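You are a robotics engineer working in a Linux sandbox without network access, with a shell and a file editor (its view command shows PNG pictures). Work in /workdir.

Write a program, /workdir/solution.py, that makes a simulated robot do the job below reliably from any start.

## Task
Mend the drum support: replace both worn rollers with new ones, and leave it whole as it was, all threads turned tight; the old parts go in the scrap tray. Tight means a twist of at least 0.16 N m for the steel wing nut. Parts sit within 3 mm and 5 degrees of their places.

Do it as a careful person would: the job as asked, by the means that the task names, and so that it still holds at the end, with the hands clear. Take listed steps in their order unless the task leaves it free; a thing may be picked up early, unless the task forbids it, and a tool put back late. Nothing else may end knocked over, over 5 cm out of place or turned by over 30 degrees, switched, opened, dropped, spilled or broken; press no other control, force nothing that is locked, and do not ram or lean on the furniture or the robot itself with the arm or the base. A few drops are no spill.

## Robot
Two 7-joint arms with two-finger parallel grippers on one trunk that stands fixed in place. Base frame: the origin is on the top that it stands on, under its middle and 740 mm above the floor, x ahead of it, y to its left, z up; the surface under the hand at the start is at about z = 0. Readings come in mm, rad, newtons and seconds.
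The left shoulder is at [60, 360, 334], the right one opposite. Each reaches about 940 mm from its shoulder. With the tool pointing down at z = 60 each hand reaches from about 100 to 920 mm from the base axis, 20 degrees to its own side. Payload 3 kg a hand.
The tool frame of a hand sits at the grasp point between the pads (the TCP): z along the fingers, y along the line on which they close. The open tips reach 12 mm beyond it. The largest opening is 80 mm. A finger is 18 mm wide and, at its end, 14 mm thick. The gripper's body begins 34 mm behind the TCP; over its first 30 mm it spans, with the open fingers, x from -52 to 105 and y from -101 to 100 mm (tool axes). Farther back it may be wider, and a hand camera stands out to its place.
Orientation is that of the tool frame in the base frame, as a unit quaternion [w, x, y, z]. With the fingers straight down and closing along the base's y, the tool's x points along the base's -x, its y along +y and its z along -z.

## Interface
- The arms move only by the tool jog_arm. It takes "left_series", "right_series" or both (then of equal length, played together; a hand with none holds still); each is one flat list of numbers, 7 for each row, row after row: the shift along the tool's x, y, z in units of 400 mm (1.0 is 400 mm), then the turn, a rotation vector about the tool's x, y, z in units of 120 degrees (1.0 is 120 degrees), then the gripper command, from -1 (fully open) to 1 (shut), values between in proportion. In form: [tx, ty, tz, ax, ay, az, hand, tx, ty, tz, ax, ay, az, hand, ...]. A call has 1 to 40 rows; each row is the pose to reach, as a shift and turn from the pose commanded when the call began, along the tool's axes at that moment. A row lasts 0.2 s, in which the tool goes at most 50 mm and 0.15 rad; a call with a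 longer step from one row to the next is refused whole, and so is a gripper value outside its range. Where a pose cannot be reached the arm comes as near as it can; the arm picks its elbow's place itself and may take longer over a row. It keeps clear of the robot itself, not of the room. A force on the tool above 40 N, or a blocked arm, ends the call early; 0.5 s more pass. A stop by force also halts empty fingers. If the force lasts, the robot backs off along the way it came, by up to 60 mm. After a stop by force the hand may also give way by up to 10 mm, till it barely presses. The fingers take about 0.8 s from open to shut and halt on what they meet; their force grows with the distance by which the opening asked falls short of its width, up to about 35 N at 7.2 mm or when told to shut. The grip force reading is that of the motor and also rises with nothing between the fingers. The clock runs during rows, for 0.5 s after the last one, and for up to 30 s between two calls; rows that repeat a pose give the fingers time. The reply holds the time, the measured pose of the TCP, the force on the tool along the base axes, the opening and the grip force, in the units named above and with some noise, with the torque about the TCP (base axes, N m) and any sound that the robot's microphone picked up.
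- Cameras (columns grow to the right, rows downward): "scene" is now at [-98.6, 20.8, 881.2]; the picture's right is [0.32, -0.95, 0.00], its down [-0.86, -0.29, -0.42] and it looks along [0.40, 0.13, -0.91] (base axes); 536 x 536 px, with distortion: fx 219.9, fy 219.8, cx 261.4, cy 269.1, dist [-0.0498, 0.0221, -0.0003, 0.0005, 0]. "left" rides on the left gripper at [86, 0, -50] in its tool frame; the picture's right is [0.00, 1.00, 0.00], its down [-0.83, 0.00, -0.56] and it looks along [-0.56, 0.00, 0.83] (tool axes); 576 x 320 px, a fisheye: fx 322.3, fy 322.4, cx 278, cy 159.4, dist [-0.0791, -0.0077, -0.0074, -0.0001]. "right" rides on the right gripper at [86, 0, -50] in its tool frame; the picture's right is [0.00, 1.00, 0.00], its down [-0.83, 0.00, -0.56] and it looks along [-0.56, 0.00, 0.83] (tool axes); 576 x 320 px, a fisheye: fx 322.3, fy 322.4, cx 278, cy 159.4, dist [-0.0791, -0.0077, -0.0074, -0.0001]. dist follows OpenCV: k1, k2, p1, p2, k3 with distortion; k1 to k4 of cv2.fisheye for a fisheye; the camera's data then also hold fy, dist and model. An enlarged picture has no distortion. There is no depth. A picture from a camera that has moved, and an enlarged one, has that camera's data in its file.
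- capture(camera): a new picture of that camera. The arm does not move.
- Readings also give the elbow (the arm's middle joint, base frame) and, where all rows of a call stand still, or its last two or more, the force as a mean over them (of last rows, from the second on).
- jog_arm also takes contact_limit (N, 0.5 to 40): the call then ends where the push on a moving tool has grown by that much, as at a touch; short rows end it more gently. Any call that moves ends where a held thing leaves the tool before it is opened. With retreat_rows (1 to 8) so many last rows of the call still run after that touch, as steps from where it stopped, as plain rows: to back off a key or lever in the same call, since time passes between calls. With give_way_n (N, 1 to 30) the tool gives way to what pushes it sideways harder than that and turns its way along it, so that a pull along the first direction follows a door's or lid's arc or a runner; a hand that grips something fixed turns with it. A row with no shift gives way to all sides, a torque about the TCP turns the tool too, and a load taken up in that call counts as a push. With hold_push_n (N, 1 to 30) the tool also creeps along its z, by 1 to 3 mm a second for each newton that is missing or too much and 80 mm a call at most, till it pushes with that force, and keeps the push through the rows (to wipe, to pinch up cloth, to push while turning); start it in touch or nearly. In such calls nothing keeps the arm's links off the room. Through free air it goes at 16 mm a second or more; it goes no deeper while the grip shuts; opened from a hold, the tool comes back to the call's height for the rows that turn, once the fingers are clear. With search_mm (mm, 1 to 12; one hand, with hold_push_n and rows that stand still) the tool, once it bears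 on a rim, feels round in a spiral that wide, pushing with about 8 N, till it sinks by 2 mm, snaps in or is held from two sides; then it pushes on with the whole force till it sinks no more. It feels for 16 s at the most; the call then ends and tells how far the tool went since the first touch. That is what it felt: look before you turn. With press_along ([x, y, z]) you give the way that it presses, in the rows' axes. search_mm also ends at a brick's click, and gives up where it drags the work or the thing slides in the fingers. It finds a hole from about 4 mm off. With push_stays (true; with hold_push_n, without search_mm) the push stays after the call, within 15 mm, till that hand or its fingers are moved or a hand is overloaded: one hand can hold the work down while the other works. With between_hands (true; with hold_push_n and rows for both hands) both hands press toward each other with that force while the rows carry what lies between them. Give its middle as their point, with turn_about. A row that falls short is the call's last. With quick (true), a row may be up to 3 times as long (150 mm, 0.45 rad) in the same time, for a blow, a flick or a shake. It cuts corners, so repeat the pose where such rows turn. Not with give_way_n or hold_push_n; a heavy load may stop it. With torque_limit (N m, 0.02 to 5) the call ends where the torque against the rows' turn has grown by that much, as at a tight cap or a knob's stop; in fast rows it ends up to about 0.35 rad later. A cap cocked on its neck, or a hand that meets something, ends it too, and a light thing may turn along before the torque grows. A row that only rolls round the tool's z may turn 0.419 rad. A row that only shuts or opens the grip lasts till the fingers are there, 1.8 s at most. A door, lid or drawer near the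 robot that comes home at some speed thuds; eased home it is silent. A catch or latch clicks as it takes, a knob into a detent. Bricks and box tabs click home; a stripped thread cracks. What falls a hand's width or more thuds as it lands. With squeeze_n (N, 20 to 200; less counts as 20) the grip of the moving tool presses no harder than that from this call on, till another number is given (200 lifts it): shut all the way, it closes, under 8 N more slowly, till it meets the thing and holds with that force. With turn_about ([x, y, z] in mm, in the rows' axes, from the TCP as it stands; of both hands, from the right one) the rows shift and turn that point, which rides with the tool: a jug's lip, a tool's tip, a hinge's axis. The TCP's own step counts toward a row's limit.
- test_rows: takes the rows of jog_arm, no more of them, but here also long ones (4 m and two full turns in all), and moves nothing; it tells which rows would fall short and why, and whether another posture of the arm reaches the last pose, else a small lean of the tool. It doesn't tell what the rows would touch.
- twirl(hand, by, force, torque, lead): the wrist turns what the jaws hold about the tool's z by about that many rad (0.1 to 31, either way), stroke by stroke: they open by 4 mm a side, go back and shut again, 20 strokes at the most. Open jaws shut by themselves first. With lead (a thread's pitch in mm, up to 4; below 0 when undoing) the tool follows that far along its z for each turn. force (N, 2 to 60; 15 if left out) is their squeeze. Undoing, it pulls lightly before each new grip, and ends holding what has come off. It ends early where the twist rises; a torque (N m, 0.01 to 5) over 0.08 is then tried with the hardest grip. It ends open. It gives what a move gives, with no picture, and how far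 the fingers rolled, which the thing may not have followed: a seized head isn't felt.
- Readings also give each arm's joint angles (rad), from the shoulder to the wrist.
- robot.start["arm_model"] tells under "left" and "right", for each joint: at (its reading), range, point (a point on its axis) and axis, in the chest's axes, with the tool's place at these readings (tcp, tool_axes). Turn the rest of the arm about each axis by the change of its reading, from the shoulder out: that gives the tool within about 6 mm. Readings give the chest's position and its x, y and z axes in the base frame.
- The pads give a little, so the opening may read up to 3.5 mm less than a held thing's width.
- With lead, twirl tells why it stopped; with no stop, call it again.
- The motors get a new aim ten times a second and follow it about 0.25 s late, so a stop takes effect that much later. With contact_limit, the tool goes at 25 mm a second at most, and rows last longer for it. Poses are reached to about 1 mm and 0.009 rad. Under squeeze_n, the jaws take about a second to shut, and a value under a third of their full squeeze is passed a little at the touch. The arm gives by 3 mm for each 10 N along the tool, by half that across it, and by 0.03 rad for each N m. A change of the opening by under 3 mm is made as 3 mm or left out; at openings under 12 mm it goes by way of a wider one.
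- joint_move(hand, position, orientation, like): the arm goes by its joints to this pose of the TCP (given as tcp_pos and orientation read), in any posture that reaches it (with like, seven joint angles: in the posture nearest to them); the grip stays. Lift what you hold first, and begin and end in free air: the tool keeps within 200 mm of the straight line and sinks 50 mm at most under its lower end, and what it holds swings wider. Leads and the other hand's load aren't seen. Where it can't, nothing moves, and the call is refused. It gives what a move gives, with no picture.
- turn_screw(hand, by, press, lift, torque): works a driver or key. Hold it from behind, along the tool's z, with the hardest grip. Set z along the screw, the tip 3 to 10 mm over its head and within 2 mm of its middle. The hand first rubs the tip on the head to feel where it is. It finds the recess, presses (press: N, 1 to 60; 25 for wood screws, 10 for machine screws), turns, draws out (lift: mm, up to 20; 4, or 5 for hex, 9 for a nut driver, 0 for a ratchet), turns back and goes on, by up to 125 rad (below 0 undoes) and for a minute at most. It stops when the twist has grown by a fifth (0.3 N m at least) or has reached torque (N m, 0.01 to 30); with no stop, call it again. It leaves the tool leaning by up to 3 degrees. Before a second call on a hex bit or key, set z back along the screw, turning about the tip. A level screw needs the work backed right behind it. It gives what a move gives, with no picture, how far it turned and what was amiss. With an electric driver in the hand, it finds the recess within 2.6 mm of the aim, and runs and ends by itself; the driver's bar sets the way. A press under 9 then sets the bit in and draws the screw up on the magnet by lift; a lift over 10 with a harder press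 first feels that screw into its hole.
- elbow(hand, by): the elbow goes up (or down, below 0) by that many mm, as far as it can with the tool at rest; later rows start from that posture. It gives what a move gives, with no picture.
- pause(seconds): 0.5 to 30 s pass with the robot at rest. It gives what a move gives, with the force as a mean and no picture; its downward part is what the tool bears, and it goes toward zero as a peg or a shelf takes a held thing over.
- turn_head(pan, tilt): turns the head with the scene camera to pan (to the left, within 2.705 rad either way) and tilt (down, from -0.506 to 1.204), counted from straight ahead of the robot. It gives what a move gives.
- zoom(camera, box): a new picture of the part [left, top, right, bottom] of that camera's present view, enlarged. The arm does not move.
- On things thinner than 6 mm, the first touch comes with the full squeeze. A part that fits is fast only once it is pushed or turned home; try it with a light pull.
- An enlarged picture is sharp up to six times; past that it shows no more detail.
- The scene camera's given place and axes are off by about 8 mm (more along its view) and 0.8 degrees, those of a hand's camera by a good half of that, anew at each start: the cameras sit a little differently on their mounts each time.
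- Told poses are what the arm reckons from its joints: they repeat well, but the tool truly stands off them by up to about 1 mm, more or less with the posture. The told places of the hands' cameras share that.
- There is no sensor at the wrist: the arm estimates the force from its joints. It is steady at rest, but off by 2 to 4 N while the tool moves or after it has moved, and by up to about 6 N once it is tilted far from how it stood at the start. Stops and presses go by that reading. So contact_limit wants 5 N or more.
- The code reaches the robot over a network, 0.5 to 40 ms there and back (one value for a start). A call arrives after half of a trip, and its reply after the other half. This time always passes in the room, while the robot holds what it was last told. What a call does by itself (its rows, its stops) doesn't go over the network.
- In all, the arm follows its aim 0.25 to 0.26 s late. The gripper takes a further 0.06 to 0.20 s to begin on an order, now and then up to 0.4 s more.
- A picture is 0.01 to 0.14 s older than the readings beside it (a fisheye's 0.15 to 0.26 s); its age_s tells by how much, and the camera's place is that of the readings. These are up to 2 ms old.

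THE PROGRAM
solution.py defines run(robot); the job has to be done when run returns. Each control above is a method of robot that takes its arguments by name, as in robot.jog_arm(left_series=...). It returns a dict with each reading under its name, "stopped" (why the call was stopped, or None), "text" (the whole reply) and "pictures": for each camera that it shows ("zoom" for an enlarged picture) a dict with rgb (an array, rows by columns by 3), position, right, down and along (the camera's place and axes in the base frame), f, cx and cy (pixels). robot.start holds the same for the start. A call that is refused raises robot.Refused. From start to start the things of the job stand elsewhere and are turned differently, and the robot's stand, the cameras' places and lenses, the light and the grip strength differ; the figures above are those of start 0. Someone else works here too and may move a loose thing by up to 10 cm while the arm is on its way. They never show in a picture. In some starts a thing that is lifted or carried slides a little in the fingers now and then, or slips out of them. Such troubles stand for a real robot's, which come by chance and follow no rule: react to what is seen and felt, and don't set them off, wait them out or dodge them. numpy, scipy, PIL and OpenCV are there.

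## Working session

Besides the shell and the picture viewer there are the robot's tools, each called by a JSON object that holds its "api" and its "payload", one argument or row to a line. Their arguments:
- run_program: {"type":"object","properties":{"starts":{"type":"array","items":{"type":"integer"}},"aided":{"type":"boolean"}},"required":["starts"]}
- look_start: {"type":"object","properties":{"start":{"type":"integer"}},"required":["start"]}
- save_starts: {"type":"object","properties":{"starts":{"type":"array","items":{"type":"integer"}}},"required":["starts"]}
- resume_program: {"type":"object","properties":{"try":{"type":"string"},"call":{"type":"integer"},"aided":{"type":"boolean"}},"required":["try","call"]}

Start 0 reads:
clock: 0.0
left_tcp_pos: [445.2, 502.8, 326.9]
left_orientation: [-0.001, 0.0, 1.0, 0.0]
left_force: [0.0, 0.0, 0.0]
left_wrist_torque: [0.0, 0.0, 0.0]
left_gripper_width: 80.0
left_grip_force: 0.1
left_joint angles: [-0.361, -0.41, 0.005, 2.51, 0.002, 1.042, -0.356]
left_elbow: [12.9, 342.0, 656.9]
right_tcp_pos: [537.6, 3.8, 309.6]
right_orientation: [0.0, -0.002, 1.0, 0.0]
right_force: [0.0, 0.0, 0.0]
right_wrist_torque: [0.0, 0.0, 0.0]
right_gripper_width: 80.0
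right_grip_force: 0.1
right_joint angles: [0.574, 0.176, 0.082, 1.902, -0.016, 1.063, 0.658]
right_elbow: [171.1, -280.0, 631.0]
chest position: [0.0, 0.1, 334.0]
chest axes: [[1.0, 0.0, 0.0], [0.0, 1.0, 0.0], [0.0, 0.0, 1.0]]
head pan, tilt: [0.328, 1.138]
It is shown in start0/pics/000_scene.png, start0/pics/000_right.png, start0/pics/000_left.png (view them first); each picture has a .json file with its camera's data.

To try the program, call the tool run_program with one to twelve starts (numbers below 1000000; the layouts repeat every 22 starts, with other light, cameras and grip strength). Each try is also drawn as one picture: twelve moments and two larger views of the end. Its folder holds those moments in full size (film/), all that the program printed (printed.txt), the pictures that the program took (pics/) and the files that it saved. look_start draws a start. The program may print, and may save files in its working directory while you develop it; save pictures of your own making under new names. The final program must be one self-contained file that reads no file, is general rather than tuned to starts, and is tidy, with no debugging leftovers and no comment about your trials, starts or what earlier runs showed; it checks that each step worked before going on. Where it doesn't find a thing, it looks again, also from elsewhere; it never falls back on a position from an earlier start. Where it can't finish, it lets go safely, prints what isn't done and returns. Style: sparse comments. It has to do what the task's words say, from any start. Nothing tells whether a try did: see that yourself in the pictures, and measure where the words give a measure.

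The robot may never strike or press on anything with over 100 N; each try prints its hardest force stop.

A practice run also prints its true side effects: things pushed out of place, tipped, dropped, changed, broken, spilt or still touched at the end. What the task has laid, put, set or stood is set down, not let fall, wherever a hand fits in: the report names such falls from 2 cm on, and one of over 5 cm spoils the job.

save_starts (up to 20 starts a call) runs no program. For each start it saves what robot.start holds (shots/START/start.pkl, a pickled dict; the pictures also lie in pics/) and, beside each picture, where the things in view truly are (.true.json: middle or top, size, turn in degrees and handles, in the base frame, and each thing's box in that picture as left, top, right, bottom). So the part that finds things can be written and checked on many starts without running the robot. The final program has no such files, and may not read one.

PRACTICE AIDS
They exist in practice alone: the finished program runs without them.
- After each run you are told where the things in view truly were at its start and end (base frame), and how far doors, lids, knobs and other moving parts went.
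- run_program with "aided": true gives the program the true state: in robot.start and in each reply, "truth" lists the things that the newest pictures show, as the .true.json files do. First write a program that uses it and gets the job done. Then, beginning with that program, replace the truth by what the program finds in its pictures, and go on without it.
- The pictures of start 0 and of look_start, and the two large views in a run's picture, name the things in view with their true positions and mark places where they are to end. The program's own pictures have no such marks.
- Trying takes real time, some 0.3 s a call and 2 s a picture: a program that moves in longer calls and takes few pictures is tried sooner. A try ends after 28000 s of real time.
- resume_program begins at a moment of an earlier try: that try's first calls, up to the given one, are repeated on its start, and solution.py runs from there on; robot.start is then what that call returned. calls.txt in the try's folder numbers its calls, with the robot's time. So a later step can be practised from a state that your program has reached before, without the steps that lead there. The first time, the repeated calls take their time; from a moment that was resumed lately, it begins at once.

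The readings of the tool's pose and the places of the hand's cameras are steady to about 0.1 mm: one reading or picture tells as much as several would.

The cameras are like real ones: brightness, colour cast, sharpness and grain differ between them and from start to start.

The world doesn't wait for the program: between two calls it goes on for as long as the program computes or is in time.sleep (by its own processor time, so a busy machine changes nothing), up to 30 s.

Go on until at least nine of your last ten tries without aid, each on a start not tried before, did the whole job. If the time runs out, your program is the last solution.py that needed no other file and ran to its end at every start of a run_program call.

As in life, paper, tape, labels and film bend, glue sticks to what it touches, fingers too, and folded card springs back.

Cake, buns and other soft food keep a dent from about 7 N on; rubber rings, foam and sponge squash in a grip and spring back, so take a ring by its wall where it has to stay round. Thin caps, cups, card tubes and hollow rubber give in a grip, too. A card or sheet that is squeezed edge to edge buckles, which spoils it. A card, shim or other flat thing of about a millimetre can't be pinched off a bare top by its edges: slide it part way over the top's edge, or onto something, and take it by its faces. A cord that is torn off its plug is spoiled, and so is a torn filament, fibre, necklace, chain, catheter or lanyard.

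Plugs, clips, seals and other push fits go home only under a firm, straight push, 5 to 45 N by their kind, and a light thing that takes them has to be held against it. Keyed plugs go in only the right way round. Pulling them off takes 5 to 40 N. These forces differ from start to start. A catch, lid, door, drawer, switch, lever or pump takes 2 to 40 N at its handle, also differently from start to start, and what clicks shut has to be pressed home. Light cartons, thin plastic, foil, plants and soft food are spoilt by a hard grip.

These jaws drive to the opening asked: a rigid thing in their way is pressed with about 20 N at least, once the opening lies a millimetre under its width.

```bash
cd /workdir; ls -laR . | head -50; for f in start0/pics/*.json; do echo $f; cat $f; echo; done; nproc; free -g; python3 -V; pip list 2>/dev/null
```

```text
.:
total 16
drwxr-xr-x  4 agent agent 4096 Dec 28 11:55 .
drwxr-xr-x 22 root  root  4096 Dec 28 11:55 ..
drwxr-xr-x  2 agent agent 4096 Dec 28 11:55 pics
drwxr-xr-x  3 agent agent 4096 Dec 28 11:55 start0

./pics:
total 8
drwxr-xr-x 2 agent agent 4096 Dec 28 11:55 .
drwxr-xr-x 4 agent agent 4096 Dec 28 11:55 ..

./start0:
total 12
drwxr-xr-x 3 agent agent 4096 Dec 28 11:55 .
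drwxr-xr-x 4 agent agent 4096 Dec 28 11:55 ..
drwxr-xr-x 2 agent agent 4096 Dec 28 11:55 pics

./start0/pics:
total 924
drwxr-xr-x 2 agent agent   4096 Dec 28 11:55 .
drwxr-xr-x 3 agent agent   4096 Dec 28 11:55 ..
-rw-r--r-- 1 agent agent    268 Jan  1  1970 000_left.json
-rw-r--r-- 1 agent agent 235229 Jan  1  1970 000_left.png
-rw-r--r-- 1 agent agent    269 Jan  1  1970 000_right.json
-rw-r--r-- 1 agent agent 238729 Jan  1  1970 000_right.png
-rw-r--r-- 1 agent agent    271 Jan  1  1970 000_scene.json
-rw-r--r-- 1 agent agent 446191 Jan  1  1970 000_scene.png
start0/pics/000_left.json
{"position": [358.5, 503.8, 378.0], "right": [-0.0011, 1.0, -0.0], "down": [0.8267, 0.0009, 0.5627], "along": [0.5627, 0.0006, -0.8267], "f": 322.3, "cx": 278.0, "cy": 159.4, "fy": 322.4, "dist": [-0.0791, -0.0077, -0.0074, -0.0001], "model": "fisheye", "age_s": 0.21}
start0/pics/000_right.json
{"position": [450.8, 3.2, 360.1], "right": [-0.0038, 1.0, -0.0004], "down": [0.8262, 0.0034, 0.5633], "along": [0.5633, 0.0018, -0.8262], "f": 322.3, "cx": 278.0, "cy": 159.4, "fy": 322.4, "dist": [-0.0791, -0.0077, -0.0074, -0.0001], "model": "fisheye", "age_s": 0.18}
start0/pics/000_scene.json
{"position": [-98.6, 20.8, 881.2], "right": [0.3217, -0.9468, 0.0], "down": [-0.8597, -0.2921, -0.419], "along": [0.3967, 0.1348, -0.908], "f": 219.9, "cx": 261.4, "cy": 269.1, "fy": 219.8, "dist": [-0.0498, 0.0221, -0.0003, 0.0005, 0], "model": "radial", "age_s": 0.049}
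2
               total        used        free      shared  buff/cache   available
Mem:               3           0           3           0           0           3
Swap:              0           0           0
Python 3.13.15
```

View /workdir/start0/pics/000_scene.png

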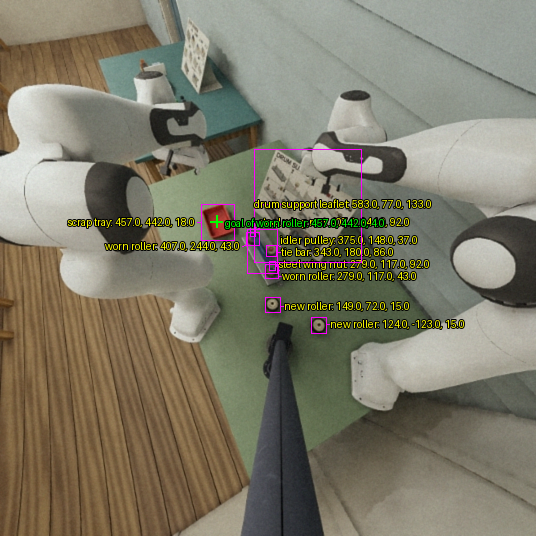

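View /workdir/start0/pics/000_right.png

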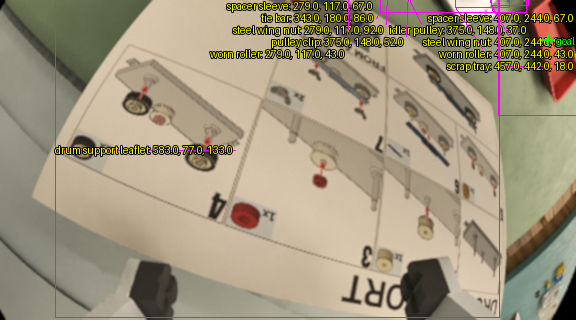

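View /workdir/start0/pics/000_left.png

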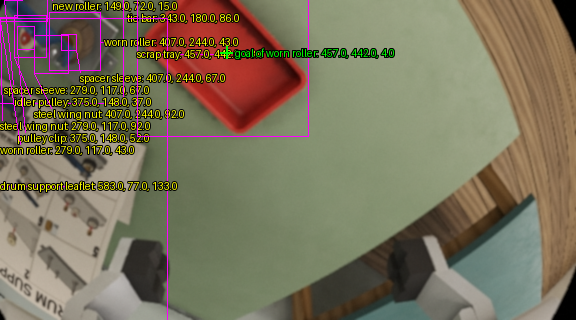

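{"api": "save_starts", "payload": {
  "starts": [0,1,2,3,4,5,6,7,8,9,10,11,12,13,14,15,16,17,18,19]
}}

```text
shots/0: start.pkl, pics/000_scene.true.json, pics/000_right.true.json, pics/000_left.true.json
shots/1: start.pkl, pics/000_scene.true.json, pics/000_right.true.json, pics/000_left.true.json
shots/2: start.pkl, pics/000_scene.true.json, pics/000_right.true.json, pics/000_left.true.json
shots/3: start.pkl, pics/000_scene.true.json, pics/000_right.true.json, pics/000_left.true.json
shots/4: start.pkl, pics/000_scene.true.json, pics/000_right.true.json, pics/000_left.true.json
shots/5: start.pkl, pics/000_scene.true.json, pics/000_right.true.json, pics/000_left.true.json
shots/6: start.pkl, pics/000_scene.true.json, pics/000_right.true.json, pics/000_left.true.json
shots/7: start.pkl, pics/000_scene.true.json, pics/000_right.true.json, pics/000_left.true.json
shots/8: start.pkl, pics/000_scene.true.json, pics/000_right.true.json, pics/000_left.true.json
shots/9: start.pkl, pics/000_scene.true.json, pics/000_right.true.json, pics/000_left.true.json
shots/10: start.pkl, pics/000_scene.true.json, pics/000_right.true.json, pics/000_left.true.json
shots/11: start.pkl, pics/000_scene.true.json, pics/000_right.true.json, pics/000_left.true.json
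shots/12: start.pkl, pics/000_scene.true.json, pics/000_right.true.json, pics/000_left.true.json
shots/13: start.pkl, pics/000_scene.true.json, pics/000_right.true.json, pics/000_left.true.json
shots/14: start.pkl, pics/000_scene.true.json, pics/000_right.true.json, pics/000_left.true.json
shots/15: start.pkl, pics/000_scene.true.json, pics/000_right.true.json, pics/000_left.true.json
shots/16: start.pkl, pics/000_scene.true.json, pics/000_right.true.json, pics/000_left.true.json
shots/17: start.pkl, pics/000_scene.true.json, pics/000_right.true.json, pics/000_left.true.json
shots/18: start.pkl, pics/000_scene.true.json, pics/000_right.true.json, pics/000_left.true.json
shots/19: start.pkl, pics/000_scene.true.json, pics/000_right.true.json, pics/000_left.true.json
```

{"api": "save_starts", "payload": {
  "starts": [20,21]
}}

```text
shots/20: start.pkl, pics/000_scene.true.json, pics/000_right.true.json, pics/000_left.true.json
shots/21: start.pkl, pics/000_scene.true.json, pics/000_right.true.json, pics/000_left.true.json
```

```bash
cd /workdir; cat shots/0/pics/000_scene.true.json; echo; python3 -c "
import pickle,numpy as np
d=pickle.load(open('shots/0/start.pkl','rb'))
def show(d,i=0):
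    for k,v in d.items():
        if isinstance(v,dict): print(' '*i+k); show(v,i+2)
        elif isinstance(v,np.ndarray): print(' '*i+k,v.shape)
        else: print(' '*i+k,repr(v)[:3000])
show(d)
import scipy,cv2,PIL; print(np.__version__,scipy.__version__,cv2.__version__,PIL.__version__)
"
```

```text
{"time_s": 0.0, "things": [{"name": "new roller", "centre": [149.0, 72.0, 15.0], "size": [58.0, 58.0, 30.0], "yaw": -81.0, "tilt": 0, "foot_top_z": [0.0, 30.0], "box": [265, 297, 280, 312]}, {"name": "spacer sleeve", "centre": [407.0, 244.0, 67.0], "size": [21.0, 21.0, 18.0], "yaw": -135.0, "tilt": 0, "foot_top_z": [58.0, 76.0]}, {"name": "new roller", "centre": [124.0, -123.0, 15.0], "size": [58.0, 58.0, 30.0], "yaw": -153.0, "tilt": 0, "foot_top_z": [0.0, 30.0], "box": [311, 317, 326, 333]}, {"name": "spacer sleeve", "centre": [279.0, 117.0, 67.0], "size": [21.0, 21.0, 18.0], "yaw": -135.0, "tilt": 0, "foot_top_z": [58.0, 76.0]}, {"name": "tie bar", "centre": [343.0, 180.0, 86.0], "size": [224.0, 28.0, 20.0], "yaw": -135.0, "tilt": 0, "foot_top_z": [76.0, 96.0], "box": [247, 229, 277, 273]}, {"name": "idler pulley", "centre": [375.0, 148.0, 37.0], "size": [44.0, 44.0, 22.0], "yaw": -135.0, "tilt": 0, "foot_top_z": [26.0, 48.0], "box": [266, 245, 276, 256]}, {"name": "steel wing nut", "centre": [407.0, 244.0, 92.0], "size": [43.0, 22.0, 22.0], "yaw": -135.0, "tilt": 0, "foot_top_z": [81.0, 103.0], "box": [250, 227, 255, 236]}, {"name": "steel wing nut", "centre": [279.0, 117.0, 92.0], "size": [43.0, 22.0, 22.0], "yaw": -135.0, "tilt": 0, "foot_top_z": [81.0, 103.0], "box": [269, 261, 275, 270]}, {"name": "pulley clip", "centre": [375.0, 148.0, 52.0], "size": [22.0, 22.0, 8.0], "yaw": -135.0, "tilt": 0, "foot_top_z": [48.0, 56.0]}, {"name": "worn roller", "centre": [407.0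, 244.0, 43.0], "size": [58.0, 58.0, 30.0], "yaw": -135.0, "tilt": 0, "foot_top_z": [28.0, 58.0], "box": [246, 232, 259, 245]}, {"name": "worn roller", "centre": [279.0, 117.0, 43.0], "size": [58.0, 58.0, 30.0], "yaw": -135.0, "tilt": 0, "foot_top_z": [28.0, 58.0], "box": [265, 264, 278, 278]}, {"name": "drum scrap", "top": [457.0, 442.0, 4.0], "size": [156.0, 96.0], "yaw": -140.0}, {"name": "drum support leaflet", "centre": [583.0, 77.0, 133.0], "size": [420.0, 193.0, 265.0], "yaw": -117.0, "tilt": 0, "foot_top_z": [0.0, 265.0], "box": [254, 149, 361, 262]}, {"name": "scrap tray", "centre": [457.0, 442.0, 18.0], "size": [170.0, 110.0, 35.0], "yaw": -140.0, "tilt": 0, "foot_top_z": [0.0, 35.0], "box": [201, 204, 234, 240]}]}
stopped None
text 'clock: 0.0\nleft_tcp_pos: [445.2, 502.8, 326.9]\nleft_orientation: [-0.001, 0.0, 1.0, 0.0]\nleft_force: [0.0, 0.0, 0.0]\nleft_wrist_torque: [0.0, 0.0, 0.0]\nleft_gripper_width: 80.0\nleft_grip_force: 0.1\nleft_joint angles: [-0.361, -0.41, 0.005, 2.51, 0.002, 1.042, -0.356]\nleft_elbow: [12.9, 342.0, 656.9]\nright_tcp_pos: [537.6, 3.8, 309.6]\nright_orientation: [0.0, -0.002, 1.0, 0.0]\nright_force: [0.0, 0.0, 0.0]\nright_wrist_torque: [0.0, 0.0, 0.0]\nright_gripper_width: 80.0\nright_grip_force: 0.1\nright_joint angles: [0.574, 0.176, 0.082, 1.902, -0.016, 1.063, 0.658]\nright_elbow: [171.1, -280.0, 631.0]\nchest position: [0.0, 0.1, 334.0]\nchest axes: [[1.0, 0.0, 0.0], [0.0, 1.0, 0.0], [0.0, 0.0, 1.0]]\nhead pan, tilt: [0.328, 1.138]'
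clock 0.0
left_tcp_pos [445.2, 502.8, 326.9]
left_orientation [-0.001, 0.0, 1.0, 0.0]
left_force [0.0, 0.0, 0.0]
left_wrist_torque [0.0, 0.0, 0.0]
left_gripper_width 80.0
left_grip_force 0.1
left_joint angles [-0.361, -0.41, 0.005, 2.51, 0.002, 1.042, -0.356]
left_elbow [12.9, 342.0, 656.9]
right_tcp_pos [537.6, 3.8, 309.6]
right_orientation [0.0, -0.002, 1.0, 0.0]
right_force [0.0, 0.0, 0.0]
right_wrist_torque [0.0, 0.0, 0.0]
right_gripper_width 80.0
right_grip_force 0.1
right_joint angles [0.574, 0.176, 0.082, 1.902, -0.016, 1.063, 0.658]
right_elbow [171.1, -280.0, 631.0]
chest position [0.0, 0.1, 334.0]
chest axes [[1.0, 0.0, 0.0], [0.0, 1.0, 0.0], [0.0, 0.0, 1.0]]
head pan, tilt [0.328, 1.138]
pictures
  scene
    position (3,)
    right (3,)
    down (3,)
    along (3,)
    f 219.9
    cx 261.4
    cy 269.1
    fy 219.8
    dist (5,)
    model 'radial'
    age_s 0.049
    rgb (536, 536, 3)
  right
    position (3,)
    right (3,)
    down (3,)
    along (3,)
    f 322.3
    cx 278.0
    cy 159.4
    fy 322.4
    dist (4,)
    model 'fisheye'
    age_s 0.18
    rgb (320, 576, 3)
  left
    position (3,)
    right (3,)
    down (3,)
    along (3,)
    f 322.3
    cx 278.0
    cy 159.4
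    fy 322.4
    dist (4,)
    model 'fisheye'
    age_s 0.21
    rgb (320, 576, 3)
arm_model
  left
    at [-0.36076, -0.40945, 0.00541, 2.50961, 0.00122, 1.04214, -0.35605]
    range [[-2.86234, 2.86234], [-1.72788, 1.72788], [-2.86234, 2.86234], [0.10472, 3.03687], [-2.86234, 2.86234], [-0.57596, 3.12414], [-3.64774, 2.07694]]
    point [[60.0, 360.0, 0.0], [60.0, 360.0, 0.0], [-57.7, 315.6, 289.9], [13.2, 341.9, 322.8], [362.9, 472.1, 200.1], [362.9, 472.1, 200.1], [445.3, 502.9, 93.0]]
    axis [[0.0, 0.0, -1.0], [-0.3529, 0.9356, 0.0], [0.3726, 0.1405, -0.9173], [-0.3483, 0.9374, 0.0022], [-0.8088, -0.3016, 0.5049], [-0.3488, 0.9372, 0.0011], [0.0009, -0.0009, 1.0]]
    slides [False, False, False, False, False, False, False]
    tcp [445.2, 502.9, -7.0]
    tool_axes [[-1.0, -0.0002, 0.0009], [-0.0002, 1.0, 0.0009], [-0.0009, 0.0009, -1.0]]
  right
    at [0.57386, 0.1761, 0.08133, 1.90206, -0.01571, 1.0636, 0.65869]
    range [[-2.86234, 2.86234], [-1.72788, 1.72788], [-2.86234, 2.86234], [0.10472, 3.03687], [-2.86234, 2.86234], [-0.57596, 3.12414], [-3.64774, 2.07694]]
    point [[60.0, -360.0, 0.0], [60.0, -360.0, 0.0], [106.5, -329.9, 311.1], [170.8, -280.4, 296.7], [468.1, -50.5, 182.5], [468.1, -50.5, 182.5], [537.5, 3.7, 75.6]]
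    axis [[0.0, 0.0, 1.0], [-0.5429, 0.8398, 0.0], [0.1471, 0.0951, 0.9845], [-0.6083, 0.7936, 0.0142], [0.6897, 0.5374, -0.4853], [-0.6144, 0.789, 0.0004], [0.0002, 0.0007, -1.0]]
    slides [False, False, False, False, False, False, False]
    tcp [537.5, 3.7, -24.4]
    tool_axes [[-1.0, -0.0029, -0.0002], [-0.0029, 1.0, 0.0007], [0.0002, 0.0007, -1.0]]
2.3.5 1.16.1 4.12.0 12.3.0
```

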